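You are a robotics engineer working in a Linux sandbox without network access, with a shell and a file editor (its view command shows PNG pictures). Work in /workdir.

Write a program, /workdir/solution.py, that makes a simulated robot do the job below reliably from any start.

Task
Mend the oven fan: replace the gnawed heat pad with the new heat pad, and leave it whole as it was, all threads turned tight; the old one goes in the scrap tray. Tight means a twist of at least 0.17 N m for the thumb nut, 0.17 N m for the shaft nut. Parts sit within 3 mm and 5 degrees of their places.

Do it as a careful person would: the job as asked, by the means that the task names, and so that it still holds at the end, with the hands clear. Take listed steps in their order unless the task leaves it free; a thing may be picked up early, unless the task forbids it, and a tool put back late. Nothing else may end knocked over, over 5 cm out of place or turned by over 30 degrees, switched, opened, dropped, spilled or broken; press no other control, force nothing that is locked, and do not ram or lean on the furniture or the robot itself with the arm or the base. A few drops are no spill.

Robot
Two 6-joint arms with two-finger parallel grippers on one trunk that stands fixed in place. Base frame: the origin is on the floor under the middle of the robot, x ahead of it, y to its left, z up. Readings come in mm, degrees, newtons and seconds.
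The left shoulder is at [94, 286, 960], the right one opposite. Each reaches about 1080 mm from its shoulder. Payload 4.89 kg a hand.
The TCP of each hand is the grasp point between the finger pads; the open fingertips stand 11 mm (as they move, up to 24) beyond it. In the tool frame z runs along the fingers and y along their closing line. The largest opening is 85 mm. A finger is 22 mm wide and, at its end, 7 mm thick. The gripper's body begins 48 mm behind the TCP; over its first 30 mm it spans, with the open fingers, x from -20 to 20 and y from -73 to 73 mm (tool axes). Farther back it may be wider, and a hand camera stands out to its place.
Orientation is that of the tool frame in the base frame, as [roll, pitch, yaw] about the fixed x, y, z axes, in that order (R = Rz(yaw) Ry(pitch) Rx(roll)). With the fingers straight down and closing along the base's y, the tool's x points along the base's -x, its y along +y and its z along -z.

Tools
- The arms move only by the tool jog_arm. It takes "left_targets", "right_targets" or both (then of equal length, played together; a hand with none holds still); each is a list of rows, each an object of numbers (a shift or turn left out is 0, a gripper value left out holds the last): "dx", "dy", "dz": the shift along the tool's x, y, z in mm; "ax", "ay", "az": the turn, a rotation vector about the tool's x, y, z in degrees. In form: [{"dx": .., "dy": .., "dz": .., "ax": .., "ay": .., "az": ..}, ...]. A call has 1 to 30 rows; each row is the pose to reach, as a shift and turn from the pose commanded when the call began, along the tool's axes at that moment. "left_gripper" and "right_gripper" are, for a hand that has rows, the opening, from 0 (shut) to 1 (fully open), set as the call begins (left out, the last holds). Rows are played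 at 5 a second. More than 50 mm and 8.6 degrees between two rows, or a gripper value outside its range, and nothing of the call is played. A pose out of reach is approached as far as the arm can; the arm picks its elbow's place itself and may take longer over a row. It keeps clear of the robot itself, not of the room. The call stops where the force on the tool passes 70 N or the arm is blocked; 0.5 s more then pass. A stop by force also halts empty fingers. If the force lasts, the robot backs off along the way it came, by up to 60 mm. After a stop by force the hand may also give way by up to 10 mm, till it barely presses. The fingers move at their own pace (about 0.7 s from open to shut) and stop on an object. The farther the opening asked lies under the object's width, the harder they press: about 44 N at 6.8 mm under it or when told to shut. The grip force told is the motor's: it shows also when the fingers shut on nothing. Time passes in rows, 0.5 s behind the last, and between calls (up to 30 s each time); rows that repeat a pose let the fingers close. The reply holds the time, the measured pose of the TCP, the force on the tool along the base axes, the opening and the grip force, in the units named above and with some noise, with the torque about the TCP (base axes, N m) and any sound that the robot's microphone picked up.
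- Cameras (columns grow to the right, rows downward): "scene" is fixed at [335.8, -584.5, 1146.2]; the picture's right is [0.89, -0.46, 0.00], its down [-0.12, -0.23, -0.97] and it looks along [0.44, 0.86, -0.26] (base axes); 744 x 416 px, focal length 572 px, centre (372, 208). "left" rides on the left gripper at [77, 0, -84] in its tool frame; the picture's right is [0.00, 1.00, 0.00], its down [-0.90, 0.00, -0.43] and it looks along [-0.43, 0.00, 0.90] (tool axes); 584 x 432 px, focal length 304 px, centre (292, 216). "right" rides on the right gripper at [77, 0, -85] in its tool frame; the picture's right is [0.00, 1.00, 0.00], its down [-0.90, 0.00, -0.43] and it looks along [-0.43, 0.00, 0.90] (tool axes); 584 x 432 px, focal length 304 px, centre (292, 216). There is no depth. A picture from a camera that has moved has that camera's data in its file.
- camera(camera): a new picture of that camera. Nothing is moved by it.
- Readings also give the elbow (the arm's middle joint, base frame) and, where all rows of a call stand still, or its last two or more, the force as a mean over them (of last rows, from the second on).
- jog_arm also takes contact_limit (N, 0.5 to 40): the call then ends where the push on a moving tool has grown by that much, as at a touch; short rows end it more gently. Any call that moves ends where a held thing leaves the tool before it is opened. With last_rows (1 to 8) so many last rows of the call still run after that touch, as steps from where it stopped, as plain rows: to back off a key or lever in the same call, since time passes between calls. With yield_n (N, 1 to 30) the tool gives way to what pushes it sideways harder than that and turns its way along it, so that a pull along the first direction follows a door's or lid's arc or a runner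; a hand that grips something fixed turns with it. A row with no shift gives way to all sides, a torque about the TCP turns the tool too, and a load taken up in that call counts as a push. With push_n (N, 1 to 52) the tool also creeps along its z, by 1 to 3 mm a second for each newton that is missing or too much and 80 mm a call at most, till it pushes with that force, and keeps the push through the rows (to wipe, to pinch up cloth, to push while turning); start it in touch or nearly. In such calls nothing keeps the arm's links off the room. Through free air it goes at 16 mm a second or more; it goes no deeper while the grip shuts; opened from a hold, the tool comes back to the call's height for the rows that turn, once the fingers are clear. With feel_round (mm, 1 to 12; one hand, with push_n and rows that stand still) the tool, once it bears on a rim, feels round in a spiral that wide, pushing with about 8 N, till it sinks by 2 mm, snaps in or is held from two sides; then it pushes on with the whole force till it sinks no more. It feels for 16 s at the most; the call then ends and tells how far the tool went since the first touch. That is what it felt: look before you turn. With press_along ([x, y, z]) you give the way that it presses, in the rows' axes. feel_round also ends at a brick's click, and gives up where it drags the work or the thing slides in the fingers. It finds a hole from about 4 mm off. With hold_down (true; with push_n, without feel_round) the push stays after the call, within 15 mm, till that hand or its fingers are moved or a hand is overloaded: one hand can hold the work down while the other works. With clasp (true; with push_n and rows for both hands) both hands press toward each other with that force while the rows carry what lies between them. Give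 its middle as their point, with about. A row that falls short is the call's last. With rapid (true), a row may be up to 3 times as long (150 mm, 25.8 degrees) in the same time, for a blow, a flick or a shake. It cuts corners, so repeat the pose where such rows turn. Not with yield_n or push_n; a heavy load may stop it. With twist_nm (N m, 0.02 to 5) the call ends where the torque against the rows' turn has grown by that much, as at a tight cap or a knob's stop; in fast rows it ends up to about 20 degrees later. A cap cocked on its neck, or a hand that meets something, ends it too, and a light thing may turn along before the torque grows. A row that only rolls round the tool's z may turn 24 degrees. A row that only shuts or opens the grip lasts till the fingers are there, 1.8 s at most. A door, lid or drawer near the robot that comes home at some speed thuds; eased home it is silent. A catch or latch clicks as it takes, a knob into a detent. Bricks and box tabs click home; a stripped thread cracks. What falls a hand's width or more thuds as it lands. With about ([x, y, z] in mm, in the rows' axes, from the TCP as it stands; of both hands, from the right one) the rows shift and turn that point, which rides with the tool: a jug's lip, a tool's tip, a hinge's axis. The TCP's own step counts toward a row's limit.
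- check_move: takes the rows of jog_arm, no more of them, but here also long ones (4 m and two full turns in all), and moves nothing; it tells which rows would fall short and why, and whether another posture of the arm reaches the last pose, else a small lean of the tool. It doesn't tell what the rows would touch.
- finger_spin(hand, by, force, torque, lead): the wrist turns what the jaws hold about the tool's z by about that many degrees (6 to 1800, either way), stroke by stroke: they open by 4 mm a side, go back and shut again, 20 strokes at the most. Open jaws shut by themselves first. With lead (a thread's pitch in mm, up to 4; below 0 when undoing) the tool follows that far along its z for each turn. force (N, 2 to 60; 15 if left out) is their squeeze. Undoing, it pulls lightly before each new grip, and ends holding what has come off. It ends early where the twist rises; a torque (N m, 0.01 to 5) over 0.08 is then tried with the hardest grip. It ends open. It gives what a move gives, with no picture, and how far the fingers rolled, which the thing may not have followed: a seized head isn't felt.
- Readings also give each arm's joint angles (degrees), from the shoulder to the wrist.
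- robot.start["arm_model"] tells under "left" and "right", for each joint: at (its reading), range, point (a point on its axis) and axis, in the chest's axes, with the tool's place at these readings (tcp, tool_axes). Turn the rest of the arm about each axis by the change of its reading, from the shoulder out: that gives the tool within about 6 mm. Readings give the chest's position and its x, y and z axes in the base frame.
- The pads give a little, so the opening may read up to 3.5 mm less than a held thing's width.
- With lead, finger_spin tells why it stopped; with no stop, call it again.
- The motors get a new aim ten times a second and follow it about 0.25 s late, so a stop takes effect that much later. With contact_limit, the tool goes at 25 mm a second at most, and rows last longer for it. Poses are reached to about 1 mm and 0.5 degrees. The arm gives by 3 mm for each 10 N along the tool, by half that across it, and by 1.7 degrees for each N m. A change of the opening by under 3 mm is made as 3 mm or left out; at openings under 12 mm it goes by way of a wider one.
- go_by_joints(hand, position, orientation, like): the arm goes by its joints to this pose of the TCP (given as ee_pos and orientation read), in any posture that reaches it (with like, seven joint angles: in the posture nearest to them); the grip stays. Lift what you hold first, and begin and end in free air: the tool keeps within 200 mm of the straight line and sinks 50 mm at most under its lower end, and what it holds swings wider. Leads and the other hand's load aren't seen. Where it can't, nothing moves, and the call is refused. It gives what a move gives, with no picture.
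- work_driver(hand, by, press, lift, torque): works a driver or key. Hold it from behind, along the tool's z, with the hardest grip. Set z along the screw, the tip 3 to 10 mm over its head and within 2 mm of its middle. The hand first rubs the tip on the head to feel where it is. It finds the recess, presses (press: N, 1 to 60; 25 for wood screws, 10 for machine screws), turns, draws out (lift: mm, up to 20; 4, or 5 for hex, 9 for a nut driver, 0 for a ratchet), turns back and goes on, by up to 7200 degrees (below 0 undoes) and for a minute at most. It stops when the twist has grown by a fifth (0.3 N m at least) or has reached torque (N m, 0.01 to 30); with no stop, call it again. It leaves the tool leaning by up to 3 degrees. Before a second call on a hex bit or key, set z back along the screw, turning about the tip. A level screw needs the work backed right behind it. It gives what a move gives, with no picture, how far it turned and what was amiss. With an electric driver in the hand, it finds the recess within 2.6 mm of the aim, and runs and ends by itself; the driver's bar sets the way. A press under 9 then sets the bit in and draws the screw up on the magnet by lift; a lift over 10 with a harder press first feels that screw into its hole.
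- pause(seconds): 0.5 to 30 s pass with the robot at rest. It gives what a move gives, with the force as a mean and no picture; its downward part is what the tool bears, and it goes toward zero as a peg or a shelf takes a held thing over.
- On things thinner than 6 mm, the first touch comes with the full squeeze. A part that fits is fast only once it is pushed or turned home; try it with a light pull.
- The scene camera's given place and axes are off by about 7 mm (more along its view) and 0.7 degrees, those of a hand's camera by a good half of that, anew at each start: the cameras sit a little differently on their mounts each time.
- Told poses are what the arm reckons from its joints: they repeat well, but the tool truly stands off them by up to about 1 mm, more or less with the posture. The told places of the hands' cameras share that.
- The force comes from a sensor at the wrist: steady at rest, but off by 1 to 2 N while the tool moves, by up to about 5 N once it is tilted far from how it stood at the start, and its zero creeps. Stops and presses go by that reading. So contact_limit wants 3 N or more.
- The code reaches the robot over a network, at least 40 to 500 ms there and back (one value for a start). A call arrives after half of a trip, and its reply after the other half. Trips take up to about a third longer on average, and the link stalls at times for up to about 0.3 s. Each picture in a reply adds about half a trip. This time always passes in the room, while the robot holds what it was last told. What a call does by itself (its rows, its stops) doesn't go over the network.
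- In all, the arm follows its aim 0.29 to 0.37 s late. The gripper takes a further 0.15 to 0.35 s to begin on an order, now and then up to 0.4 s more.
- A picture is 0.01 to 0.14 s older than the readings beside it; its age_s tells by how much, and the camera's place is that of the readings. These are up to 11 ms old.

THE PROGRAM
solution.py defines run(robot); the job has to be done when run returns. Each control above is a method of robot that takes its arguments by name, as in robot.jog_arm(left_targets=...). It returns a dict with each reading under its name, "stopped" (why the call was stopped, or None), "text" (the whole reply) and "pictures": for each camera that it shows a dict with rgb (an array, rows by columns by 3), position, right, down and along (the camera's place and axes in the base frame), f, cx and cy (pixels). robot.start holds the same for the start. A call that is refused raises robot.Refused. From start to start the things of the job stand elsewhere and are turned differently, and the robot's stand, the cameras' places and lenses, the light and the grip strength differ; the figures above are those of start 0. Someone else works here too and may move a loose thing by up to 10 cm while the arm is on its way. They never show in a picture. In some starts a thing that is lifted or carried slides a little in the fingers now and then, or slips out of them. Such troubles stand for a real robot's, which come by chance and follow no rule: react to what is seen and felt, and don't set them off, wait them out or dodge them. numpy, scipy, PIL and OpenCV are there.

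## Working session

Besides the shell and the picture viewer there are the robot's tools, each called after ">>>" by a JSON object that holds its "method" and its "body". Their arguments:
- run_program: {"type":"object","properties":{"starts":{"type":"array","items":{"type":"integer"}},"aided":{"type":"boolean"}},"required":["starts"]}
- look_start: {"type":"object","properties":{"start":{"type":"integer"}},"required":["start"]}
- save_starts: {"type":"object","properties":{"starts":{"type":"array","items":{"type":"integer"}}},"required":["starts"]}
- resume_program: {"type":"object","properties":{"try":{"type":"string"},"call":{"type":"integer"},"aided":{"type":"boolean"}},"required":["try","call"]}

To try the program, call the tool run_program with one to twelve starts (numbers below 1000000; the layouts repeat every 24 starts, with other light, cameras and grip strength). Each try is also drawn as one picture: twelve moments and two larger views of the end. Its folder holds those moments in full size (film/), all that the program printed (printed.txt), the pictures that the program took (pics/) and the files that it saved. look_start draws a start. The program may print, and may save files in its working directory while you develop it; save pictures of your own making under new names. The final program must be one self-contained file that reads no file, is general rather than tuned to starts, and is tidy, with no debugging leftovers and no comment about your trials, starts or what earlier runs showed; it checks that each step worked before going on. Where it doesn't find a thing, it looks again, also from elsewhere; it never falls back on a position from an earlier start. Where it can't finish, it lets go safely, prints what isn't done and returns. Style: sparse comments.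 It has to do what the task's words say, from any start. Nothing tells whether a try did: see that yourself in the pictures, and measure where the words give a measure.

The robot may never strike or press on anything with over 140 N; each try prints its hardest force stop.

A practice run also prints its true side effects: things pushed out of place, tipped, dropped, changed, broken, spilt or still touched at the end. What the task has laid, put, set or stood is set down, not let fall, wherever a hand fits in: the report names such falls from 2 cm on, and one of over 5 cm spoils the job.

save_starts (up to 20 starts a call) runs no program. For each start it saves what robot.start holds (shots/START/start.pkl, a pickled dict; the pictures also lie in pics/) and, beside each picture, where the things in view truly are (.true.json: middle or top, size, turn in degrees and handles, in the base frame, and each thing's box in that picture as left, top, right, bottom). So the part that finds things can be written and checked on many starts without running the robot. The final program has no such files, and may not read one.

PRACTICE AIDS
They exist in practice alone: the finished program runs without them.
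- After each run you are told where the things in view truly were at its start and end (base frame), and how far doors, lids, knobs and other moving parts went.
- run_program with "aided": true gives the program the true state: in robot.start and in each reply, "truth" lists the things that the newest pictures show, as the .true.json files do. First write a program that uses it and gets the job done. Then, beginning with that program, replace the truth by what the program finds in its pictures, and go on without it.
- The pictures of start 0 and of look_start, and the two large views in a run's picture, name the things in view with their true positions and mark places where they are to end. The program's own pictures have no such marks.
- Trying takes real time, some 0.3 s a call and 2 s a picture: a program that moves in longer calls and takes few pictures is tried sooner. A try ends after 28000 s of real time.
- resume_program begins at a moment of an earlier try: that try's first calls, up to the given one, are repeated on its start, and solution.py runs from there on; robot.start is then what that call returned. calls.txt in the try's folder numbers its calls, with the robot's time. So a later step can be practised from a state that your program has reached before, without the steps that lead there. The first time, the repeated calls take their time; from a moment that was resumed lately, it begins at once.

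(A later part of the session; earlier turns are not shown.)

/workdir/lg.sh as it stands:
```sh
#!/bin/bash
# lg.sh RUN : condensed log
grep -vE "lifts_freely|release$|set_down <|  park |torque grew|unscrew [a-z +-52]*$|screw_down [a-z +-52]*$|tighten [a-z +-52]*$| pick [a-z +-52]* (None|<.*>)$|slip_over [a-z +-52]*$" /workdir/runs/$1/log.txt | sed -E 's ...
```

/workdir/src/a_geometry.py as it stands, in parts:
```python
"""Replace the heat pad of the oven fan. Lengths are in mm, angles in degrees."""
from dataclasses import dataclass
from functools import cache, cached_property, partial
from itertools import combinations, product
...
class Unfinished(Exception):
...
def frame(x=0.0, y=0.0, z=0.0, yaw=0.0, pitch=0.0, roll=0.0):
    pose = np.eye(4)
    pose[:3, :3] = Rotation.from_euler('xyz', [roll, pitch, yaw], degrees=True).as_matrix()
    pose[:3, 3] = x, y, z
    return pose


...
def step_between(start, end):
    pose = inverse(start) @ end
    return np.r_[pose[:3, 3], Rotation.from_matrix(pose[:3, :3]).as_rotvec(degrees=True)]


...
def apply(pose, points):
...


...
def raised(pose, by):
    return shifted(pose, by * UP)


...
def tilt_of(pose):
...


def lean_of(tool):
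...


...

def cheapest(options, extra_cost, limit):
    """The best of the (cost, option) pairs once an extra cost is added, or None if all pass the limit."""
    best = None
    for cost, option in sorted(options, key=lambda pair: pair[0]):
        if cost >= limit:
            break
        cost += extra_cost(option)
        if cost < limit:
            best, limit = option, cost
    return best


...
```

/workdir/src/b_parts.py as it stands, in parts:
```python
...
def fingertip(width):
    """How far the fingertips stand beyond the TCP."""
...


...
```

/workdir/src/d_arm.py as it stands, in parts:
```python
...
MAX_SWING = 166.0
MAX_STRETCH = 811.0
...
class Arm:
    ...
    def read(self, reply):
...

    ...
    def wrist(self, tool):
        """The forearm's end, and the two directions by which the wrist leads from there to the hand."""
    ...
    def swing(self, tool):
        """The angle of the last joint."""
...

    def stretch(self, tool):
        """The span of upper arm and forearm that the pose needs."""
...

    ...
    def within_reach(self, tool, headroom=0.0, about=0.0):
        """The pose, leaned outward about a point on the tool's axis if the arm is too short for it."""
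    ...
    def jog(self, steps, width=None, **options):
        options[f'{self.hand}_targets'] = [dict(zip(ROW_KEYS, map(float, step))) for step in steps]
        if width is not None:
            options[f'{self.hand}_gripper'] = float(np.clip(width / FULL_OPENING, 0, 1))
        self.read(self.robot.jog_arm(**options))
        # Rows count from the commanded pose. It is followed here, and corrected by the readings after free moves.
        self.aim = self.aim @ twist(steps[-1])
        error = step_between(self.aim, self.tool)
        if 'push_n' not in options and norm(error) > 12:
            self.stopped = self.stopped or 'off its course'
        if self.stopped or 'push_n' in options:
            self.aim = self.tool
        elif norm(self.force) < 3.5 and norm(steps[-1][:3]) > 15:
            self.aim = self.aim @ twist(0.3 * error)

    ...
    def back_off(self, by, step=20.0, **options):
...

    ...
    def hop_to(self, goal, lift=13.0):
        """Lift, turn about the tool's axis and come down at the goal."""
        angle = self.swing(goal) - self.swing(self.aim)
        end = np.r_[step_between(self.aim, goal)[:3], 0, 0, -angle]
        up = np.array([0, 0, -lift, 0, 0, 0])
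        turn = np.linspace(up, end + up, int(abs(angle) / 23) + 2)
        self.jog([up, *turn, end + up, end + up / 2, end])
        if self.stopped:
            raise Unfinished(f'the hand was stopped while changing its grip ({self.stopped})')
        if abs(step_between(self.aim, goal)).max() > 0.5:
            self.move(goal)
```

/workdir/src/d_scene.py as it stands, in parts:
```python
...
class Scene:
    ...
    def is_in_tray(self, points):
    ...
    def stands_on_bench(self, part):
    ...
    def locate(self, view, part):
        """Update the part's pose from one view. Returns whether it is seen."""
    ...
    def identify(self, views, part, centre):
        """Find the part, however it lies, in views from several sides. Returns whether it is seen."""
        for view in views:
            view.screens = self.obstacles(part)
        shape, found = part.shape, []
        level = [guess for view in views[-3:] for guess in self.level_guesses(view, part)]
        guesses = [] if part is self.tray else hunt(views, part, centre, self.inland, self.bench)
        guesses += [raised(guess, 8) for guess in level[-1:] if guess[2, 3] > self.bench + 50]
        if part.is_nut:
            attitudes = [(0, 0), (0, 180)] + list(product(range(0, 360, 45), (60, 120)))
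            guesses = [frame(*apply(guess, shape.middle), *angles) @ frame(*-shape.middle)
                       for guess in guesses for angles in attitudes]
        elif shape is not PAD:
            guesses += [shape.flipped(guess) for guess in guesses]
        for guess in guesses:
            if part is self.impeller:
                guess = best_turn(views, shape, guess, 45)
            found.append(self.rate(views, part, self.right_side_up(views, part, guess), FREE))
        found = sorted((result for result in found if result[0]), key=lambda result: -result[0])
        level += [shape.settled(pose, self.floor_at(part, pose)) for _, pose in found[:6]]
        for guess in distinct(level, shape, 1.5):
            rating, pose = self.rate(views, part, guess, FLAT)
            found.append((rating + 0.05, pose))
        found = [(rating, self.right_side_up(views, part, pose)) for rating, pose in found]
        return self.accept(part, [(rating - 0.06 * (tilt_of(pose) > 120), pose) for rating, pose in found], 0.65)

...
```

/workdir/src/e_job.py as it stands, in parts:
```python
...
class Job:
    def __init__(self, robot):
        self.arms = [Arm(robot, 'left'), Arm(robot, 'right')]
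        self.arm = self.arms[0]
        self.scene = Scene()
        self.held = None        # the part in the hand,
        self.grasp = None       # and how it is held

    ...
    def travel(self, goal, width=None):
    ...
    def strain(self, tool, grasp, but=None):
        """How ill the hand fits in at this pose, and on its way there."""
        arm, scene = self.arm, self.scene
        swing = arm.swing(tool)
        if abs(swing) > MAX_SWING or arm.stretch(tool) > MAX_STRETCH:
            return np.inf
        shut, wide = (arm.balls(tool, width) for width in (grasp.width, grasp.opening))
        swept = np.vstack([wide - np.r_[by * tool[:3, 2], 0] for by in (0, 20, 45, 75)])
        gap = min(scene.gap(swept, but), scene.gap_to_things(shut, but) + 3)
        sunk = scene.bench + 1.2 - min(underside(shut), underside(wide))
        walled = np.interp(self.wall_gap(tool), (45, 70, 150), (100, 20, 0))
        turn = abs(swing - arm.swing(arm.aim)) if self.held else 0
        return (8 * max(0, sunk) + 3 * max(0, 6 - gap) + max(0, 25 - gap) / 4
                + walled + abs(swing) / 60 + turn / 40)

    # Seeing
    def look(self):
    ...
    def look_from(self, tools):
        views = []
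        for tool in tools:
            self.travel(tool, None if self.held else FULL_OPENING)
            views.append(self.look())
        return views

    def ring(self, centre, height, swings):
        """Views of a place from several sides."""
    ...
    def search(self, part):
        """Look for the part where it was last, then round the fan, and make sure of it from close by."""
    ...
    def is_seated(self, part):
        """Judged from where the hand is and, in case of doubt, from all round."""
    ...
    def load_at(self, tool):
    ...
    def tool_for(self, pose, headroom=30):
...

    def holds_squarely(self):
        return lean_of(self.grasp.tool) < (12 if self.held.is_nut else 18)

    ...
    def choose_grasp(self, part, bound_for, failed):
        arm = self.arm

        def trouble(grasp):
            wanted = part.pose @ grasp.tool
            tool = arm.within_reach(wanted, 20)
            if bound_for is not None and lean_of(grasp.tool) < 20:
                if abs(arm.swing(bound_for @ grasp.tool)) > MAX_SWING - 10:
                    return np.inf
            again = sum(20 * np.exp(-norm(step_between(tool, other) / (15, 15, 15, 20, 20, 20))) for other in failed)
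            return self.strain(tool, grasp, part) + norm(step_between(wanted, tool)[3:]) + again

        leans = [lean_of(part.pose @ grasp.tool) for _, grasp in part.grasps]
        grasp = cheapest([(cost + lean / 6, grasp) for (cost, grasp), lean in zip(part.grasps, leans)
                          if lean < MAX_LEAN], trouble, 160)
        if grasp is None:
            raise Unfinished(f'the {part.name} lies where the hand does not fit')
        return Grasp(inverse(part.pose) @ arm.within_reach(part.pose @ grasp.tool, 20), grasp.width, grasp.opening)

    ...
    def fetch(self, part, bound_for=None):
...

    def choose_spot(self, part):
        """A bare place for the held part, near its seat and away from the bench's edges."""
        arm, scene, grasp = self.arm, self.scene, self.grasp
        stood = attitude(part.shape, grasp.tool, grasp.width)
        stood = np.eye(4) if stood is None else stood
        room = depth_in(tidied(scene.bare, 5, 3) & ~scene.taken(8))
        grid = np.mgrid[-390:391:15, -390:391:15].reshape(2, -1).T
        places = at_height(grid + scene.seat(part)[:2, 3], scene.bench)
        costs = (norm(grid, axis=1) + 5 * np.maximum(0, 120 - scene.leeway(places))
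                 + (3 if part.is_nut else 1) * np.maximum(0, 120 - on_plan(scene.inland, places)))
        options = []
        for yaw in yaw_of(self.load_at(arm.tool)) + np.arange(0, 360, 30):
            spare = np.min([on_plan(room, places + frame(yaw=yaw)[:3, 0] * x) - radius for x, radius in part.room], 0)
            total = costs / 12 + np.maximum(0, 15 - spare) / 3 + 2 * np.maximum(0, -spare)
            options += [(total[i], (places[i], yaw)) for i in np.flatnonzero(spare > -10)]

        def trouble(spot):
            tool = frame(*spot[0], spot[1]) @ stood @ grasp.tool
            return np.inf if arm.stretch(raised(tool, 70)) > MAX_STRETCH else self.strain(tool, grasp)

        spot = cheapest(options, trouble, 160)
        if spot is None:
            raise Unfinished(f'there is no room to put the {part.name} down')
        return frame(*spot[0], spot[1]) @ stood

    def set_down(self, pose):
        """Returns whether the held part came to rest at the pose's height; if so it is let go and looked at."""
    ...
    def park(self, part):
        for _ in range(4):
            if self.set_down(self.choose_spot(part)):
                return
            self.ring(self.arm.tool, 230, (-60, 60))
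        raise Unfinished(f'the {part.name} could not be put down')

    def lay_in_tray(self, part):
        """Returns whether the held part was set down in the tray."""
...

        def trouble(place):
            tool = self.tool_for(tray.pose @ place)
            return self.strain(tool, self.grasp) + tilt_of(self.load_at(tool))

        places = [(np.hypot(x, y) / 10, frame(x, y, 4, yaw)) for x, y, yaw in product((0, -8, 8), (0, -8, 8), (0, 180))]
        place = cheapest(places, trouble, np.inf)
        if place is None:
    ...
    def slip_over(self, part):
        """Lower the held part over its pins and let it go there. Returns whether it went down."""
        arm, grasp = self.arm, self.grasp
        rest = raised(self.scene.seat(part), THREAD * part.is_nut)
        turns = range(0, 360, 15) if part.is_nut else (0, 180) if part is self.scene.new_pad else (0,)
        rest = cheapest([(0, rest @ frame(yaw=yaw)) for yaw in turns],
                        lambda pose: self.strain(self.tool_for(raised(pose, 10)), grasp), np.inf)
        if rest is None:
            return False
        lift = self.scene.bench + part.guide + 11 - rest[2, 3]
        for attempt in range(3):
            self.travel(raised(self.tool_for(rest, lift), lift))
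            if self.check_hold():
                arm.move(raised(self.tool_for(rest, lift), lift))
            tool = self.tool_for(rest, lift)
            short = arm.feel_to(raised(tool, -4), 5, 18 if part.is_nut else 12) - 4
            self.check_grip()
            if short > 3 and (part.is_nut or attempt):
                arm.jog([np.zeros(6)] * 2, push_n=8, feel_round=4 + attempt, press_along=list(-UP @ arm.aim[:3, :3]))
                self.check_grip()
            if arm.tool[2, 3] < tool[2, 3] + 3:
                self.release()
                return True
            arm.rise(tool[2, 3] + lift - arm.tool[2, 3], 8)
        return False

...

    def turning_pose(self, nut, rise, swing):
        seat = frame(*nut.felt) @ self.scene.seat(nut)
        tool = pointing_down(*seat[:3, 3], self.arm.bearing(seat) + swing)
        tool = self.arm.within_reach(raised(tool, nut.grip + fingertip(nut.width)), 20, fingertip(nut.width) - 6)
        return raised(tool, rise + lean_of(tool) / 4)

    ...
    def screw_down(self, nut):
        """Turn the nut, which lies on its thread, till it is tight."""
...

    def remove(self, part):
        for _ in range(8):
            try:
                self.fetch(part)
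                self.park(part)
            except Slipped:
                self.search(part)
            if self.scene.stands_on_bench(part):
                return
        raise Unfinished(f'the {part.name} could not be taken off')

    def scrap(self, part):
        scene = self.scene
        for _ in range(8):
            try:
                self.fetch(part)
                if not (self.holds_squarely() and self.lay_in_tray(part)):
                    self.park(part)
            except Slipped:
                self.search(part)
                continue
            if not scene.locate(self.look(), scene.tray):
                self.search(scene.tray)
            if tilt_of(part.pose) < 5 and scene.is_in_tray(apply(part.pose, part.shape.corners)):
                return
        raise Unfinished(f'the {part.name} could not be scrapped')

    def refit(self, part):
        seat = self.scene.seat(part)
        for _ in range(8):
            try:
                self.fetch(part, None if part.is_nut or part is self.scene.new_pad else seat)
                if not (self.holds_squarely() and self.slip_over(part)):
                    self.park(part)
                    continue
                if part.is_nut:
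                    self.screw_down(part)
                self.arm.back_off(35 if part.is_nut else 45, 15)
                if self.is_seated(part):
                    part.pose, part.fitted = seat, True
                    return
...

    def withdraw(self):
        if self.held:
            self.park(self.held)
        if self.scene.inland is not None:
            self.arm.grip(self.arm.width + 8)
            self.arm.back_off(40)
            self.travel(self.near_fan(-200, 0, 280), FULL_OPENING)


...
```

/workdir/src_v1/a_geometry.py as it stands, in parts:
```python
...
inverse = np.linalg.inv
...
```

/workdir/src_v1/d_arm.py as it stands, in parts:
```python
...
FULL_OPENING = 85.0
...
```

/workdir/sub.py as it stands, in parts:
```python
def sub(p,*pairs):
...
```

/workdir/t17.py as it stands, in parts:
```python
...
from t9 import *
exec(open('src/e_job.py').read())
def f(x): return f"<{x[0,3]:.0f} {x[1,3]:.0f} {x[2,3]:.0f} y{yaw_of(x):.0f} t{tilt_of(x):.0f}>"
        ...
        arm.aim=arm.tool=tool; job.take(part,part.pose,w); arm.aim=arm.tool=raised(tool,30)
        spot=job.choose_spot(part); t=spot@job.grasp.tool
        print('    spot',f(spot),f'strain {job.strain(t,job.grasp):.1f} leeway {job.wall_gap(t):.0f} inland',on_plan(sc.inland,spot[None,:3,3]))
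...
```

```bash
cd /workdir; grep -m1 "^-150 150" runs/026_start62/cone.txt | cut -c1-300; python - <<'EOF'
from sub import sub
sub('a_geometry.py',
("from dataclasses import dataclass\n","from contextlib import suppress\nfrom dataclasses import dataclass\n"),
('''def cheapest(options''','''def likeness(pose, others):
    return sum(np.exp(-norm(step_between(pose, other) / 18)) for other in others)


def cheapest(options'''))
sub('d_arm.py',
('''        if self.stopped or 'push_n' in options:
            self.aim = self.tool
''','''        if self.stopped or 'push_n' in options or (norm(self.force) < 2.5 and norm(error[:3]) > 3.2):
            self.aim = self.tool
'''),
('''        end = np.r_[step_between(self.aim, goal)[:3], 0, 0, -angle]
        up = np.array([0, 0, -lift, 0, 0, 0])
        turn = np.linspace(up, end + up, int(abs(angle) / 23) + 2)
        self.jog([up, *turn, end + up, end + up / 2, end])
''','''        shift, up = np.r_[step_between(self.aim, goal)[:3], 0, 0, 0], np.array([0, 0, -lift, 0, 0, 0])
        end = shift + (0, 0, 0, 0, 0, -angle)
        self.jog([up, *np.linspace(shift + up, end + up, int(abs(angle) / 23) + 2), end + up, end + up / 2, end])
'''))
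sub('d_scene.py',
('''            attitudes = [(0, 0), (0, 180)] + list(product(range(0, 360, 45), (60, 120)))
''','''            attitudes = [(0, 0), (0, 180), *product(range(0, 360, 30), [90]), *product(range(0, 360, 60), (50, 130))]
'''),
('''        for guess in guesses:
            if part is self.impeller:''','''        for guess in guesses + [part.pose] * (part.pose is not None):
            if part is self.impeller:'''))
sub('e_job.py',
('''        turn = abs(swing - arm.swing(arm.aim)) if self.held else 0
        return (8 * max(0, sunk) + 3 * max(0, 6 - gap) + max(0, 25 - gap) / 4
                + walled + abs(swing) / 60 + turn / 40)
''','''        folded = -tool[:3, 2] @ arm.wrist(tool)[1] - 0.65
        turn = abs(swing - arm.swing(arm.aim)) if self.held else 0
        return (8 * max(0, sunk) + 3 * max(0, 6 - gap) + max(0, 25 - gap) / 4
                + walled + 250 * max(0, folded) + abs(swing) / 60 + turn / 40)
'''),
('''            self.travel(tool, None if self.held else FULL_OPENING)
            views''','''            with suppress(Blocked):
                self.travel(tool, None if self.held else FULL_OPENING)
            views'''),
('''        def trouble(grasp):
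            wanted = part.pose @ grasp.tool
            tool = arm.within_reach(wanted, 20)
            if bound_for is not None and lean_of(grasp.tool) < 20:
                if abs(arm.swing(bound_for @ grasp.tool)) > MAX_SWING - 10:
                    return np.inf
            again = sum(20 * np.exp(-norm(step_between(tool, other) / (15, 15, 15, 20, 20, 20))) for other in failed)
            return self.strain(tool, grasp, part) + norm(step_between(wanted, tool)[3:]) + again
''','''        def reaching(grasp):
            """The tool's pose, leaned as far as is needed here and where the part is bound for."""
            tool, about = grasp.tool, fingertip(grasp.width) - 6
            if bound_for is not None and lean_of(tool) < 20:
                tool = inverse(bound_for) @ arm.within_reach(bound_for @ tool, 30, about)
            return arm.within_reach(part.pose @ tool, 20, about)

        def trouble(grasp):
            if bound_for is not None and lean_of(grasp.tool) < 20:
                if abs(arm.swing(bound_for @ grasp.tool)) > MAX_SWING - 10:
                    return np.inf
            tool = reaching(grasp)
            lean = norm(step_between(part.pose @ grasp.tool, tool)[3:])
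            return self.strain(tool, grasp, part) + lean + 20 * likeness(tool, failed)
'''),
("inverse(part.pose) @ arm.within_reach(part.pose @ grasp.tool, 20), grasp.width","inverse(part.pose) @ reaching(grasp), grasp.width"),
("    def choose_spot(self, part):","    def choose_spot(self, part, failed):"),
('''            tool = frame(*spot[0], spot[1]) @ stood @ grasp.tool
            return np.inf if arm.stretch(raised(tool, 70)) > MAX_STRETCH else self.strain(tool, grasp)
''','''            tool = frame(*spot[0], spot[1]) @ stood @ grasp.tool
            if arm.stretch(raised(tool, 70)) > MAX_STRETCH:
                return np.inf
            return self.strain(tool, grasp) + 60 * likeness(tool, failed)
'''),
('''        for _ in range(4):
            if self.set_down(self.choose_spot(part)):
                return
            self.ring(self.arm.tool, 230, (-60, 60))
''','''        failed = []
        for _ in range(5):
            spot = self.choose_spot(part, failed)
            with suppress(Blocked):
                if self.set_down(spot):
                    return
                self.ring(self.arm.tool, 230, (-60, 60))
            failed.append(spot @ self.grasp.tool)
'''),
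('''    def holds_squarely(self):''','''    def strain_at(self, pose):
        tool = self.tool_for(pose)
        return self.strain(tool, self.grasp) + 2 * tilt_of(self.load_at(tool))

    def holds_squarely(self):'''),
('''
        def trouble(place):
            tool = self.tool_for(tray.pose @ place)
            return self.strain(tool, self.grasp) + tilt_of(self.load_at(tool))

''','''
        def trouble(place):
            return self.strain_at(tray.pose @ place)

'''),
('''        arm, grasp = self.arm, self.grasp
        rest = raised''','''        arm = self.arm
        rest = raised'''),
('''        rest = cheapest([(0, rest @ frame(yaw=yaw)) for yaw in turns],
                        lambda pose: self.strain(self.tool_for(raised(pose, 10)), grasp), np.inf)
''','''        rest = cheapest([(0, rest @ frame(yaw=yaw)) for yaw in turns],
                        lambda pose: self.strain_at(raised(pose, 10)), np.inf)
'''),
('''    def turning_pose(self, nut, rise, swing):
''','''    def turning_pose(self, nut, rise, swing):
        """A hand that has to lean holds the nut higher, to clear the plate and the shaft."""
'''),
("raised(tool, rise + lean_of(tool) / 4)","raised(tool, max(rise, 0.45 * lean_of(tool)) + lean_of(tool) / 4)"),
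)
s=open('src/e_job.py').read()
a=s.index("    def remove(self, part):"); b=s.index("    def withdraw(self):")
s=s[:a]+'''    def remove(self, part):
        if not self.scene.stands_on_bench(part):
            self.fetch(part)
            self.park(part)
        return self.scene.stands_on_bench(part)

    def scrap(self, part):
        scene = self.scene
        self.fetch(part)
        if not (self.holds_squarely() and self.lay_in_tray(part)):
            self.park(part)
        if not scene.locate(self.look(), scene.tray):
            self.search(scene.tray)
        return tilt_of(part.pose) < 5 and scene.is_in_tray(apply(part.pose, part.shape.corners))

    def refit(self, part):
        seat = self.scene.seat(part)
        self.fetch(part, None if part is self.scene.new_pad else seat)
        if not (self.holds_squarely() and self.slip_over(part)):
            return False
        if part.is_nut:
            self.screw_down(part)
        self.arm.back_off(35 if part.is_nut else 45, 15)
        if self.is_seated(part):
            part.pose, part.fitted = seat, True
        return part.fitted

    def persist(self, step, part):
        """Try a step till it has worked. In between, the part is put down or looked for."""
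        for _ in range(10):
            try:
                with suppress(Blocked):
                    if step(part):
                        return
                if self.held:
                    self.park(part)
            except Slipped:
                self.search(part)
        raise Unfinished(f'all tries with the {part.name} failed')

    def steps(self):
        scene = self.scene
        stack = [scene.plate, *scene.thumb_nuts, scene.impeller, scene.shaft_nut]
        steps = [('find the fan, the new pad and the tray', self.survey)]
        for part in stack[::-1]:
            steps.append((f'take off the {part.name}', partial(self.persist, self.remove, part)))
            if part is scene.impeller:
                steps.append(('measure the studs', self.measure_studs))
        steps.append(('put the gnawed pad in the tray', partial(self.persist, self.scrap, scene.old_pad)))
        for part in [scene.new_pad] + stack:
            steps.append((f'fit the {part.name}', partial(self.persist, self.refit, part)))
        return steps

'''+s[b:]
open('src/e_job.py','w').write(s)
EOF
./build.sh; sed -i 's/job.choose_spot(part)/job.choose_spot(part,[])/' t17.py t12.py; python t18.py 025_start62 'thumb nut' 52 41 4;  python t17.py 023_start51:1; python t12.py | cut -c1-200
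```

```text
-150 150 left hand would fall short: row 10, 11, 12, 13, 14, 15, 16, 17, 18, 19, 20 (row 10: joint 3 at its end (1 is at the shoulder); short by 2.0 mm and 5.0 degrees; no clear posture reaches the last pose from here)
1747 solution.py
<697.5 318.1 751.8 y73 t90>
['<701.6 334.1 751.0 y-115 t90>']
0.8412684192524341 <697.5 318.0 750.0 y74 t89> 0.90397984 [np.float32(0.9600423), np.float32(0.98689777), np.float32(0.72547066), np.float32(0.94350857)]
True [(np.float64(0.84), '<697.5 318.0 750.0 y74 t89>'), (np.float64(0.84), '<697.5 318.0 750.0 y74 t89>'), (np.float64(0.84), '<697.4 318.0 750.0 y74 t89>'), (np.float64(0.78), '<697.3 318.2 751.8 y73 t90>')]
shaft nut lean 0.0 leeway 373.7849700092778
    spot <881 -391 740 y15 t0> strain 2.6 leeway 246 inland [120.27]
impeller grasp <0 0 30 y22 t180> strain 3.4
    spot <911 -496 741 y-30 t0> strain 2.2 leeway 170 inland [147.23]
thumb nut lean 0.0 leeway 379.32877809271844
    spot <799 -413 741 y15 t0> strain 2.6 leeway 296 inland [131.52]
thumb nut lean 6.5 leeway 384.1856996008064
    spot <888 6 741 y45 t0> strain 5.3 leeway 463 inland [114.07]
clamp plate grasp <-0 0 24 y0 t180> strain 4.9
    spot <806 14 741 y45 t0> strain 0.7 leeway 506 inland [50.37]
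19.793326642380315 [19.8, 10.7, 0.0, 82.4, 93.1, 90.0, 19.7] 8.074742147619988 [-8.1, 13.0, 0.0, 86.6, 99.6, 90.0, -8.0] 425
020_start12 43 clamp plate <720.4 268.0 756.0 y85 t180> 860 grasp <-33.0 0.0 -7.5 y-0 t45> 56 76 tool <723.4 300.9 763.5 y85 t135> strain 5.2 swing 62 0.2 0.1s
     spot <793.7 116.4 803.8 y-65 t60> tool <784.1 137.5 828.5 y-65 t105> strain 5.7 swing -37 39 866 0.6 0.3s
020_start12 52 gnawed pad <913.3 120.3 762.1 y-102 t19> 1740 grasp <0.0 0.0 23.3 y180 t180> 54 74 tool <915.4 127.4 784.2 y78 t161> strain 6.9 swing 83 0.3 0.0s
     spot <778.7 131.4 740.2 y168 t0> tool <778.7 131.4 763.5 y-12 t180> strain 4.4 swing -0 21 810 0.4 0.1s
020_start18 13 shaft nut <937.0 351.3 751.5 y-135 t88> 6576 grasp <-21.9 -5.9 10.0 y15 t90> 24 39 tool <926.4 349.0 773.8 y-134 t165> strain 5.3 swing -142 0.2 5.0s
     spot <778.1 336.6 749.0 y-41 t43> tool <769.7 341.5 771.7 y-30 t133> strain 3.3 swing -34 29 891 0.4 0.3s
020_start18 34 thumb nut <842.2 387.1 740.7 y-9 t0> 6384 grasp <-0.0 0.0 27.2 y-45 t180> 24 39 tool <842.2 387.1 767.8 y-54 t180> strain 2.4 swing -62 0.2 0.1s
     spot <927.9 418.6 740.7 y-9 t0> tool <927.9 418.6 767.8 y-54 t180> strain 1.1 swing -63 7 806 0.1 0.1s
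020_start19 28 thumb nut <810.5 350.9 753.6 y16 t180> 6384 grasp <10.9 2.9 -15.6 y15 t30> 24 39 tool <799.2 350.8 769.2 y1 t150> strain 0.1 swing -5 0.2 3.4s
     spot <798.2 293.1 751.8 y119 t83> tool <789.6 307.6 761.1 y121 t113> strain 5.0 swing 116 27 800 0.2 0.2s
020_start19 43 clamp plate <919.4 345.5 831.7 y92 t8> 860 grasp <0.0 0.0 24.3 y-0 t180> 56 76 tool <919.4 348.8 855.9 y92 t172> strain 4.0 swing 86 0.2 0.0s
     spot <828.3 60.1 740.1 y62 t0> tool <828.3 60.1 764.4 y62 t180> strain 1.5 swing 78 18 930 0.1 0.2s
020_start19 64 new pad <860.9 268.7 769.8 y102 t26> 1740 grasp <-40.0 -0.0 26.7 y180 t165> 54 74 tool <870.5 221.9 776.2 y-78 t169> strain 4.2 swing -70 0.4 0.5s
     spot <783.3 150.1 740.1 y102 t0> tool <791.4 110.9 766.8 y-78 t165> strain 1.2 swing -69 9 840 0.0 0.1s
020_start15 13 shaft nut <862.7 222.5 847.4 y7 t7> 6576 grasp <-0.0 0.0 29.2 y45 t180> 24 39 tool <866.2 221.6 876.4 y52 t173> strain 16.3 swing 58 0.2 1.9s
     spot <728.9 351.7 739.6 y-53 t0> tool <728.9 351.7 768.7 y-8 t180> strain 3.6 swing -13 22 930 1.0 0.2s
020_start16 13 shaft nut <872.9 276.1 757.8 y-14 t180> 6576 grasp <-4.8 -1.3 -12.5 y-165 t15> 24 39 tool <877.2 273.7 770.3 y151 t165> strain 7.1 swing 155 0.2 9.5s
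     spot <728.0 436.5 754.0 y-58 t94> tool <721.7 446.8 759.9 y121 t109> strain 10.8 swing 77 32 930 2.4 0.3s
020_start12 13 shaft nut <942.0 404.6 740.2 y12 t0> 6576 grasp <0.0 0.0 29.2 y-120 t180> 24 39 tool <942.0 404.6 769.3 y-108 t180> strain 4.9 swing -116 0.2 0.2s
     spot <778.7 401.4 739.7 y72 t0> tool <778.7 401.4 768.8 y-48 t180> strain 3.5 swing -57 21 850 1.1 0.3s
020_start12 22 impeller <783.6 415.3 740.2 y-40 t0> 480 grasp <0.0 -0.0 30.0 y22 t180> 26 41 tool <783.6 415.3 770.2 y-17 t180> strain 1.2 swing -27 0.0 0.0s
     spot <763.7 161.4 740.2 y-40 t0> tool <763.7 161.4 770.2 y-17 t180> strain 0.6 swing -7 17 880 0.0 0.2s
```

>>> {"method": "run_program", "body": {"starts": [51,62,64,65,66,67], "aided": true}}

```text
start 51: the program ran to its end; ended at 1153 s after 567 calls; force stops 0; side effects: none; picture: runs/027_start51/film.png
truly, at the start (base frame, mm): new heat pad middle [769.0, -121.0, 746.0], turned 39.0 degrees; clamp plate middle [894.0, -121.0, 831.0], turned -135.0 degrees; fan impeller middle [894.0, -121.0, 859.0], turned -135.0 degrees; thumb nut middle [858.0, -158.0, 833.0], turned -135.0 degrees; shaft nut middle [894.0, -121.0, 877.0], turned -135.0 degrees; gnawed heat pad middle [894.0, -121.0, 816.0], turned -135.0 degrees; scrap tray top [827.0, -271.0, 744.0], turned -163.0 degrees
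truly, at the end (base frame, mm): new heat pad middle [895.0, -120.0, 816.0], turned 45.0 degrees; clamp plate middle [895.0, -122.0, 831.0], turned -135.0 degrees; fan impeller middle [894.0, -121.0, 859.0], turned -135.0 degrees; thumb nut middle [858.0, -158.0, 833.0], turned -113.0 degrees; shaft nut middle [894.0, -121.0, 877.0], turned 79.0 degrees; gnawed heat pad middle [826.0, -268.0, 750.0], turned -163.0 degrees; scrap tray top [827.0, -271.0, 744.0], turned -163.0 degrees; scrap tray middle [827.0, -271.0, 752.0], turned -163.0 degrees
The heat pad is replaced and the fan is whole again.

start 62: the program ran to its end; ended at 1048 s after 466 calls; force stops 0; side effects: none; picture: runs/027_start62/film.png
truly, at the start (base frame, mm): new heat pad middle [748.0, 146.0, 746.0], turned 94.0 degrees; clamp plate middle [818.0, 297.0, 831.0], turned -90.0 degrees; fan impeller middle [818.0, 297.0, 859.0], turned -90.0 degrees; thumb nut middle [818.0, 349.0, 833.0], turned -90.0 degrees; thumb nut middle [818.0, 245.0, 833.0], turned -90.0 degrees; shaft nut middle [818.0, 297.0, 877.0], turned -90.0 degrees; gnawed heat pad middle [818.0, 297.0, 816.0], turned -90.0 degrees; scrap tray top [871.0, 67.0, 744.0], turned -90.0 degrees
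truly, at the end (base frame, mm): new heat pad middle [819.0, 296.0, 816.0], turned 90.0 degrees; clamp plate middle [818.0, 297.0, 831.0], turned -90.0 degrees; fan impeller middle [818.0, 296.0, 859.0], turned -90.0 degrees; thumb nut middle [818.0, 245.0, 833.0], turned 41.0 degrees; shaft nut middle [818.0, 297.0, 877.0], turned 136.0 degrees; gnawed heat pad middle [868.0, 66.0, 750.0], turned -90.0 degrees; scrap tray top [871.0, 67.0, 744.0], turned -90.0 degrees; scrap tray middle [871.0, 67.0, 752.0], turned -90.0 degrees
The heat pad is replaced and the fan is whole again.

start 64: the program ran to its end; ended at 1054 s after 464 calls; force stops 0; side effects: none; picture: runs/027_start64/film.png
truly, at the start (base frame, mm): new heat pad middle [704.0, 316.0, 746.0], turned 88.0 degrees; clamp plate middle [818.0, 347.0, 831.0], turned -90.0 degrees; fan impeller middle [818.0, 347.0, 859.0], turned -90.0 degrees; thumb nut middle [818.0, 399.0, 833.0], turned -90.0 degrees; thumb nut middle [818.0, 295.0, 833.0], turned -90.0 degrees; shaft nut middle [818.0, 347.0, 877.0], turned -90.0 degrees; gnawed heat pad middle [818.0, 347.0, 816.0], turned -90.0 degrees; scrap tray top [750.0, 67.0, 744.0], turned 142.0 degrees
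truly, at the end (base frame, mm): new heat pad middle [819.0, 347.0, 816.0], turned 90.0 degrees; clamp plate middle [819.0, 347.0, 831.0], turned -90.0 degrees; fan impeller middle [819.0, 347.0, 859.0], turned -90.0 degrees; thumb nut middle [818.0, 295.0, 833.0], turned 89.0 degrees; shaft nut middle [818.0, 347.0, 877.0], turned 125.0 degrees; gnawed heat pad middle [750.0, 67.0, 750.0], turned 142.0 degrees; scrap tray top [750.0, 67.0, 744.0], turned 142.0 degrees; scrap tray middle [750.0, 67.0, 752.0], turned 142.0 degrees
The heat pad is replaced and the fan is whole again.

start 65: the program ran to its end; ended at 1033 s after 473 calls; force stops 0; side effects: none; picture: runs/027_start65/film.png
truly, at the start (base frame, mm): new heat pad middle [712.0, 283.0, 746.0], turned 135.0 degrees; clamp plate middle [818.0, 347.0, 831.0], turned -90.0 degrees; fan impeller middle [818.0, 347.0, 859.0], turned -90.0 degrees; thumb nut middle [818.0, 399.0, 833.0], turned -90.0 degrees; thumb nut middle [818.0, 295.0, 833.0], turned -90.0 degrees; shaft nut middle [818.0, 347.0, 877.0], turned -90.0 degrees; gnawed heat pad middle [818.0, 347.0, 816.0], turned -90.0 degrees; scrap tray top [748.0, 69.0, 744.0], turned -88.0 degrees; scrap tray middle [748.0, 69.0, 752.0], turned -88.0 degrees
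truly, at the end (base frame, mm): new heat pad middle [818.0, 346.0, 816.0], turned 90.0 degrees; clamp plate middle [819.0, 347.0, 831.0], turned -90.0 degrees; fan impeller middle [819.0, 346.0, 859.0], turned -135.0 degrees; thumb nut middle [818.0, 295.0, 833.0], turned 148.0 degrees; shaft nut middle [818.0, 347.0, 877.0], turned 126.0 degrees; gnawed heat pad middle [748.0, 70.0, 750.0], turned -88.0 degrees; scrap tray top [748.0, 69.0, 744.0], turned -88.0 degrees; scrap tray middle [748.0, 69.0, 752.0], turned -88.0 degrees
The heat pad is replaced and the fan is whole again.

start 66: the program ran to its end; ended at 1014 s after 459 calls; force stops 0; side effects: none; picture: runs/027_start66/film.png
truly, at the start (base frame, mm): new heat pad middle [756.0, 77.0, 746.0], turned -109.0 degrees; clamp plate middle [868.0, 247.0, 831.0], turned -90.0 degrees; fan impeller middle [868.0, 247.0, 859.0], turned -90.0 degrees; thumb nut middle [868.0, 195.0, 833.0], turned -90.0 degrees; shaft nut middle [868.0, 247.0, 877.0], turned -90.0 degrees; gnawed heat pad middle [868.0, 247.0, 816.0], turned -90.0 degrees; scrap tray top [931.0, -8.0, 744.0], turned -64.0 degrees
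truly, at the end (base frame, mm): new heat pad middle [867.0, 246.0, 816.0], turned -90.0 degrees; clamp plate middle [868.0, 247.0, 831.0], turned -90.0 degrees; fan impeller middle [868.0, 247.0, 859.0], turned -90.0 degrees; thumb nut middle [868.0, 195.0, 833.0], turned 28.0 degrees; shaft nut middle [868.0, 247.0, 877.0], turned 107.0 degrees; gnawed heat pad middle [924.0, 0.0, 750.0], turned -65.0 degrees; scrap tray top [931.0, -8.0, 744.0], turned -64.0 degrees
The heat pad is replaced and the fan is whole again.

start 67: the program ran to its end; ended at 1080 s after 466 calls; force stops 0; side effects: none; picture: runs/027_start67/film.png
truly, at the start (base frame, mm): new heat pad middle [796.0, 186.0, 746.0], turned 44.0 degrees; clamp plate middle [918.0, 347.0, 831.0], turned -90.0 degrees; fan impeller middle [918.0, 347.0, 859.0], turned -90.0 degrees; thumb nut middle [918.0, 399.0, 833.0], turned -90.0 degrees; thumb nut middle [918.0, 295.0, 833.0], turned -90.0 degrees; shaft nut middle [918.0, 347.0, 877.0], turned -90.0 degrees; gnawed heat pad middle [918.0, 347.0, 816.0], turned -90.0 degrees; scrap tray top [992.0, 115.0, 744.0], turned -65.0 degrees
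truly, at the end (base frame, mm): new heat pad middle [919.0, 347.0, 816.0], turned 90.0 degrees; clamp plate middle [919.0, 347.0, 831.0], turned -90.0 degrees; fan impeller middle [918.0, 347.0, 859.0], turned -90.0 degrees; thumb nut middle [918.0, 295.0, 833.0], turned 151.0 degrees; shaft nut middle [918.0, 347.0, 877.0], turned 124.0 degrees; gnawed heat pad middle [976.0, 120.0, 750.0], turned 115.0 degrees; scrap tray middle [989.0, 114.0, 752.0], turned -65.0 degrees
The heat pad is replaced and the fan is whole again.
```

```bash
cd /workdir; cat ev.py; python ev.py 027; python ev.py 025; ./lg.sh 027_start67 200 | grep -A22 "scrap gnawed"
```

```text
import re,sys,glob
import numpy as np
# events in logs: slides, moves, slips, stops, tighten peaks
for d in sorted(sum([glob.glob(f'runs/{p}*') for p in sys.argv[1:]],[]),key=lambda s:(s.split('_')[0],int(s.split('start')[-1]))):
    out=[];last=None;prev={}
    for l in open(d+'/log.txt'):
        n=l.split()[1]
        m=re.search(r'take (.+?) <.*?None \[(.*?)\]',l)
        if m: name=m[1]; last=np.array(m[2].split(),float)
        m=re.search(r'check_hold -> (\w+) \[(.*?)\]',l)
        if m and last is not None:
            h=np.array(m[2].split(),float); dd=h-last; last=h
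            if np.abs(dd[:3]).max()>1.8 or np.abs(dd[3:5]).max()>2.5: out.append(f'{n} slide {name} {np.round(dd,1)} '+' '.join(re.findall(r' t\d+',l)))
        m=re.search(r'locate view\d+ (.+?) -> (\w+) <(\S+) (\S+)',l)
        if m:
            p=np.array([m[3],m[4]],float)
            if m[2]=='False': out.append(f'{n} unseen {m[1]}')
            elif m[1] in prev and np.hypot(*(p-prev[m[1]]))>5: out.append(f'{n} moved {m[1]} {np.hypot(*(p-prev[m[1]])):.0f}')
            if m[2]=='True': prev[m[1]]=p
        m=re.search(r'take (.+?) <',l)
        if m: prev.pop(m[1],None)
        if 'RAISED' in l and ('remove' in l or 'refit' in l or 'Slipped' in l) or ('>>' in l and 'torque grew' not in l): out.append(n+' '+' '.join(l.split()[2:])[:110])
        if 'seat_error' in l and ('None' in l or max(abs(float(x)) for x in re.search(r'-> \((.*?)\)',l)[1].split())>1.8): out.append(n+' '+' '.join(l.split()[2:9]))
    pk=[];cur=None
    for l in open(d+'/moves.txt'):
        m=re.search(r'n=3 \[ ?0\. +0\. +0\. +0\. +0\. +[0-9.]+ *\] \{\} .*?\] .*?\] .*?\] \[\S+ \S+ (\S+)\]',l)
        if m: cur=(cur or [])+[float(m[1])]
        elif cur: pk.append(f'{max(cur):.2f}/{len(cur)}'); cur=None
    print(d[5:],'peaks',*pk); 
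    for o in out[:14]: print('    ',o)
027_start51 peaks 0.31/5 0.04/17 0.05/17 0.04/17 0.33/7 0.33/6
     #468 >> stopped in row 4 (right hand): the held thing left the tool; the commanded pose is now the measured one [89
     #469 pick RAISED Slipped('the impeller slipped out of the fingers')
     #469 refit RAISED Slipped('the impeller slipped out of the fingers')
027_start62 peaks 0.35/7 0.35/2 0.33/2
     #337 >> the left tool went since the first touch: [1.4, 0.1, -0.3] | stopped in row 2 (left hand): it sank and bear
     #397 slide impeller [-0.  -0.1 -2.9  0.2  0.1  0.2]  t0  t0
027_start64 peaks 0.36/7 0.37/5 0.46/1
     #268 >> the left tool went since the first touch: [1.7, 0.0, -0.3] | stopped in row 2 (left hand): it sank and bear
027_start65 peaks 0.40/6 0.31/3 0.35/1
     #83 >> stopped in row 7 (left hand): the held thing left the tool; the commanded pose is now the measured one [764
     #84 set_down RAISED Slipped('the impeller slipped out of the fingers')
     #84 park RAISED Slipped('the impeller slipped out of the fingers')
     #84 remove RAISED Slipped('the impeller slipped out of the fingers')
     #244 slide new pad [ 0.2  0.6 -4.1 -6.1  0.   0. ]  t3  t4
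     #343 >> the left tool went since the first touch: [-2.2, 0.5, -7.1] | stopped in row 2 (left hand): it sank and bea
027_start66 peaks 0.29/1 0.43/1 0.46/4
     #268 >> the left tool went since the first touch: [-0.3, 0.0, -1.1] [866.7, 195.0, 858.5] [4.2, -1.1, 8.9] [-0.08, 
027_start67 peaks 0.30/5 0.34/1 0.43/1
     #321 seat_error thumb nut-52 -> (0.39 1.82 0.00)
     #381 seat_error thumb nut+52 -> (0.40 1.83 0.00)
     #400 moved shaft nut 63
025_start51 peaks 0.41/1
     #218 >> stopped in row 13 (right hand): the held thing left the tool; the commanded pose is now the measured one [8
     #219 pick RAISED Slipped('the clamp plate slipped out of the fingers')
     #245 slide clamp plate [ 0.1  0.5 -6.4  0.3 -0.5  0.5]  t0  t1
     #311 slide thumb nut-52 [ 0.   0.  -4.8  0.   0.   0. ]  t0  t0  t0
     #379 >> right hand out of reach, approached as far as the arm can: row 2 (row 2: the arm is stretched; short by 0.0
     #387 refit RAISED Refused('row 3 steps farther than a row can; nothing moved')
025_start59 peaks 0.31/4 0.31/5 0.32/6
025_start60 peaks 0.29/1 0.35/8 0.31/10
025_start61 peaks 0.33/2 0.37/5 0.40/5
025_start62 peaks
     #136 >> stopped in row 10 (left hand): the held thing left the tool; the commanded pose is now the measured one [88
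     #137 set_down RAISED Slipped('the thumb nut slipped out of the fingers')
     #137 park RAISED Slipped('the thumb nut slipped out of the fingers')
     #162 >> left hand out of reach, approached as far as the arm can: row 24 (row 24: the arm would meet the robot's bo
     #163 remove RAISED Blocked('the arm was stopped on its way (out of reach)')
025_start63 peaks 0.34/3 0.32/5 0.30/3
     #270 >> the left tool went since the first touch: [-0.5, -0.2, -0.1] | stopped in row 2 (left hand): it sank and be
 489.2 #205 scrap gnawed pad
 489.2 #205 choose_grasp gnawed pad None () -> <-0 -0 23.3 y0 t180> w54/74 
 494.1 #207 locate view37 gnawed pad -> True <918.1 346 810.1 y89.9 t0> 1.03 T[918, 347, 816] y-90 t0
 498.8 #209 locate view38 gnawed pad -> True <918 346 810.1 y89.9 t0> 1.03 T[918, 347, 816] y-90 t0
 503 #211 locate view39 gnawed pad -> True <918.1 345.8 810.1 y89.9 t0> 1.02 T[918, 347, 816] y-90 t0
 505.9 #213 take gnawed pad <918.2 346.3 810.1 y89.9 t0> 54 -> None [ 1.19 -0.2 -23.28 0.1 0. -0.08] w54 T[918, 347, 817] y-90 t0
 510.2 #214 lay_in_tray gnawed pad
 510.2 #214 carry 155 high 34 rows, swing 86 -58
 519.2 #217 locate view41 scrap tray -> True <989 116.5 740.1 y115.1 t0> 1.17 alt 0.75/t0 T[992, 115, 752] y-65 t0
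 519.2 #217 carry 76 high 8 rows, swing -58 -55
 523 #219 check_hold -> True [ 2.13 0.14 -23.93 0.22 0.06 -0.13] <978.8 118.9 782.2 y-64.5 t11.2> T[977, 120, 789] y115 t11
 530.8 #224 locate view43 gnawed pad -> True <975.9 119.6 744.1 y-65.3 t0> 1.15 T[976, 120, 750] y115 t0
 530.8 #225 locate view44 scrap tray -> True <989.1 114.5 740.1 y115.3 t0> 0.82 T[989, 114, 752] y-65 t0
 530.8 #225 refit new pad
 530.8 #225 choose_grasp new pad None () -> <0 0 23.3 y0 t180> w54/74 
 538.1 #227 locate view45 new pad -> True <795.8 185.5 740.1 y43.7 t0> 1.31 T[796, 186, 746] y44 t0
 542.7 #229 locate view46 new pad -> True <795.9 185.3 740.1 y43.7 t0> 1.27 T[796, 186, 746] y44 t0
 546.9 #231 locate view47 new pad -> True <795.6 185.3 740.1 y43.7 t0> 1.28 T[796, 186, 746] y44 t0
 549.9 #233 take new pad <796.4 184.6 740.1 y43.7 t0> 54 -> None [ 0.33 -0.31 -22.98 0.1 -0.1 -0.22] w54 T[796, 185, 747] y44 t0
 552.2 #234 carry 157 high 20 rows, swing 51 86
 557.4 #236 check_hold -> True [ -0.29 -0.06 -22.77 -0.08 -0.33 -0.14] <918.6 345.6 890.2 y89.7 t0.1> T[919, 347, 897] y90 t0
 567.5 #241 seat_error new pad -> (0.97 0.09 0.30) T[919, 347, 816] y90 t0
 567.5 #241 refit clamp plate
```

```bash
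cd /workdir; ./lg.sh 027_start51 200 | grep -A32 "refit thumb nut+52" | head -50; ./lg.sh 027_start65 200 | grep -E "impeller" | cut -c1-150
```

```text
 693.7 #332 refit thumb nut+52
 693.7 #332 choose_grasp thumb nut+52 <932.6 -84.3 827.4 y45 t0> () -> <0 2 27 y-74.8 t173.8> w24/39 
 697.8 #334 locate view63 thumb nut+52 -> True <964 -189.6 741.4 y163.1 t0> 1.18 T[962, -189, 747] y-129 t0 T[858, -158, 833] y-113 t0
 701.2 #336 locate view64 thumb nut+52 -> True <964.1 -189.7 741.4 y163.1 t0> 1.11 T[962, -189, 747] y-129 t0 T[858, -158, 833] y-113 t0
 704.2 #338 locate view65 thumb nut+52 -> True <964.2 -189.6 741.4 y163.1 t0> 1.05 T[962, -189, 747] y-129 t0 T[858, -158, 833] y-113 t0
 705.9 #340 take thumb nut+52 <965.8 -189.4 741.4 y163.1 t0> 24 -> None [ -1.71 -1.07 -27.05 5.32 4.19 74.17] w24.7 T[964, -189, 747] y-129 t1 T[858, -158, 833] y-113 t0
 707.6 #341 carry 113 high 17 rows, swing 84 33
 712.1 #343 check_hold -> False [ -1.71 -1.07 -27.05 5.32 4.19 74.17] <931.7 -84.2 851.3 y120.5 t0.6> T[931, -83, 857] y-171 t0 T[858, -158, 833] y-113 t0
 795.2 #386 tighten thumb nut+52 -> False felt [-1.51 0.14]
 849.1 #417 tighten thumb nut+52 -> False felt [-1.44 0.63]
 889.9 #442 tighten thumb nut+52 -> False felt [-1.44 0.63]
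 916.7 #457 tighten thumb nut+52 -> True felt [-1.44 0.63]
 918.1 #459 seat_error thumb nut+52 -> (0.77 1.75 0.00) T[931, -84, 833] y-162 t0 T[858, -158, 833] y-113 t0
 918.1 #459 refit impeller
 918.1 #459 choose_grasp impeller <895.8 -121 851.4 y0.1 t0> () -> <0 0 30 y22.5 t180> w26/41 
 923.6 #461 locate view69 impeller -> True <895.2 -496.4 741.4 y-29.8 t0> 1.17 T[894, -496, 749] y-165 t0
 927.1 #463 locate view70 impeller -> True <895.6 -496.1 741.4 y-29.8 t0> 1.14 T[894, -496, 749] y-165 t0
 930.2 #465 locate view71 impeller -> True <895.5 -496.5 741.4 y-29.8 t0> 1.14 T[894, -496, 749] y-165 t0
 932.1 #467 take impeller <895.5 -496.6 741.4 y-29.8 t0> 26 -> None [ -0.33 -0.41 -29.74 -0.12 0.08 -22.6 ] w24.7 T[894, -496, 749] y-165 t0
 933.7 #468 >> stopped in row 4 (right hand): the held thing left the tool; the commanded pose is now the measured one [896.1, -496.3, 791.6] [0.3, 0.9, -0.1] [-0.15, 0.06, -0.01] 14.4
 935.3 #469 pick RAISED Slipped('the impeller slipped out of the fingers')
 935.3 #469 refit RAISED Slipped('the impeller slipped out of the fingers')
 935.3 #469 search impeller
 949.3 #475 identify (view73 view74 view75) impeller <895.8 -496.6 761.9 y-29.8 t0> -> True <895.3 -496.3 741.4 y-29.7 t0> 1.08 T[894, -496, 749] y-165 t0
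 970.2 #483 identify (view76 view77 view78 view79) impeller <895.3 -496.3 741.4 y-29.7 t0> -> True <895.1 -496.4 740.9 y-29.7 t0> 1.04 T[894, -496, 749] y-165 t0
 970.2 #483 refit impeller
 970.2 #483 choose_grasp impeller <895.8 -121 851.4 y0.1 t0> () -> <0 -0 30 y22.5 t180> w26/41 
 985.5 #485 locate view80 impeller -> True <895.5 -496.4 740.9 y-29.6 t0> 1.17 T[894, -496, 749] y-165 t0
 989 #487 locate view81 impeller -> True <895.6 -496.3 740.9 y-29.6 t0> 1.12 T[894, -496, 749] y-165 t0
 992.1 #489 locate view82 impeller -> True <895.4 -496.4 740.9 y-29.7 t0> 1.09 T[894, -496, 749] y-165 t0
 994.1 #491 take impeller <895.5 -496.6 740.9 y-29.8 t0> 26 -> None [ -0.39 -0.06 -30.02 0.16 0.24 -22.76] w24.7 T[893, -496, 749] y-165 t0
 996 #492 carry 160 high 20 rows, swing 7 12
 1001.1 #494 check_hold -> True [ -0.5 -0.86 -29.33 0.23 0.41 -22.66] <895 -121.4 892.2 y0 t0.3> T[893, -121, 900] y-135 t0
 159.4 #73 remove impeller
 159.4 #73 choose_grasp impeller None () -> <0 0 30 y22.5 t180> w26/41 
 164.3 #75 locate view16 impeller -> True <817 346.2 849.8 y0.1 t0> 1.14 T[818, 347, 859] y-90 t0
 167.8 #77 locate view17 impeller -> True <817.1 346 849.8 y0.1 t0> 1.10 T[818, 347, 859] y-90 t0
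 171 #79 locate view18 impeller -> True <817.1 346 849.8 y0.1 t0> 1.08 T[818, 347, 859] y-90 t0
 173 #81 take impeller <817.5 345.4 849.8 y0.1 t0> 26 -> None [ -0.32 -0.26 -30.02 -0.1 -0.02 -22.43] w24.8 T[818, 346, 859] y-90 t0
 175.4 #82 choose_spot impeller () -> <727.5 511.3 739.8 y0.1 t0> 
 178.9 #84 set_down RAISED Slipped('the impeller slipped out of the fingers')
 178.9 #84 remove RAISED Slipped('the impeller slipped out of the fingers')
 178.9 #84 search impeller
 192.9 #90 identify (view20 view21 view22) impeller <764.2 443.3 873.5 y-0.4 t0> -> True <732.9 468.8 739.8 y-6 t0> 1.12 T[734, 469, 749] y-141 t0
 215.1 #98 identify (view23 view24 view25 view26) impeller <732.9 468.8 739.8 y-6 t0> -> True <733.2 468.9 739.8 y-6 t0> 1.08 T[734, 469, 749] y-141 t
 215.1 #98 remove impeller
 864.5 #393 refit impeller
 864.5 #393 choose_grasp impeller <817.4 346.3 849.8 y0.1 t0> () -> <0 0 30 y-22.5 t180> w26/41 
 871.9 #396 locate view74 impeller -> True <733.1 468.8 739.8 y-6 t0> 1.17 T[734, 469, 749] y-141 t0
 875.5 #398 locate view75 impeller -> True <732.9 469.1 739.8 y-6 t0> 1.14 T[734, 469, 749] y-141 t0
 878.7 #400 locate view76 impeller -> True <733 468.9 739.8 y-6 t0> 1.07 T[734, 469, 749] y-141 t0
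 880.5 #402 take impeller <732.3 467.7 739.8 y-6.1 t0> 26 -> None [ 0.52 -0.74 -30.02 -0.18 0.14 22.43] w24.8 T[733, 468, 749] y-141 t0
 893.8 #410 seat_error impeller -> (0.42 0.28 0.21) T[819, 346, 859] y-135 t0
```

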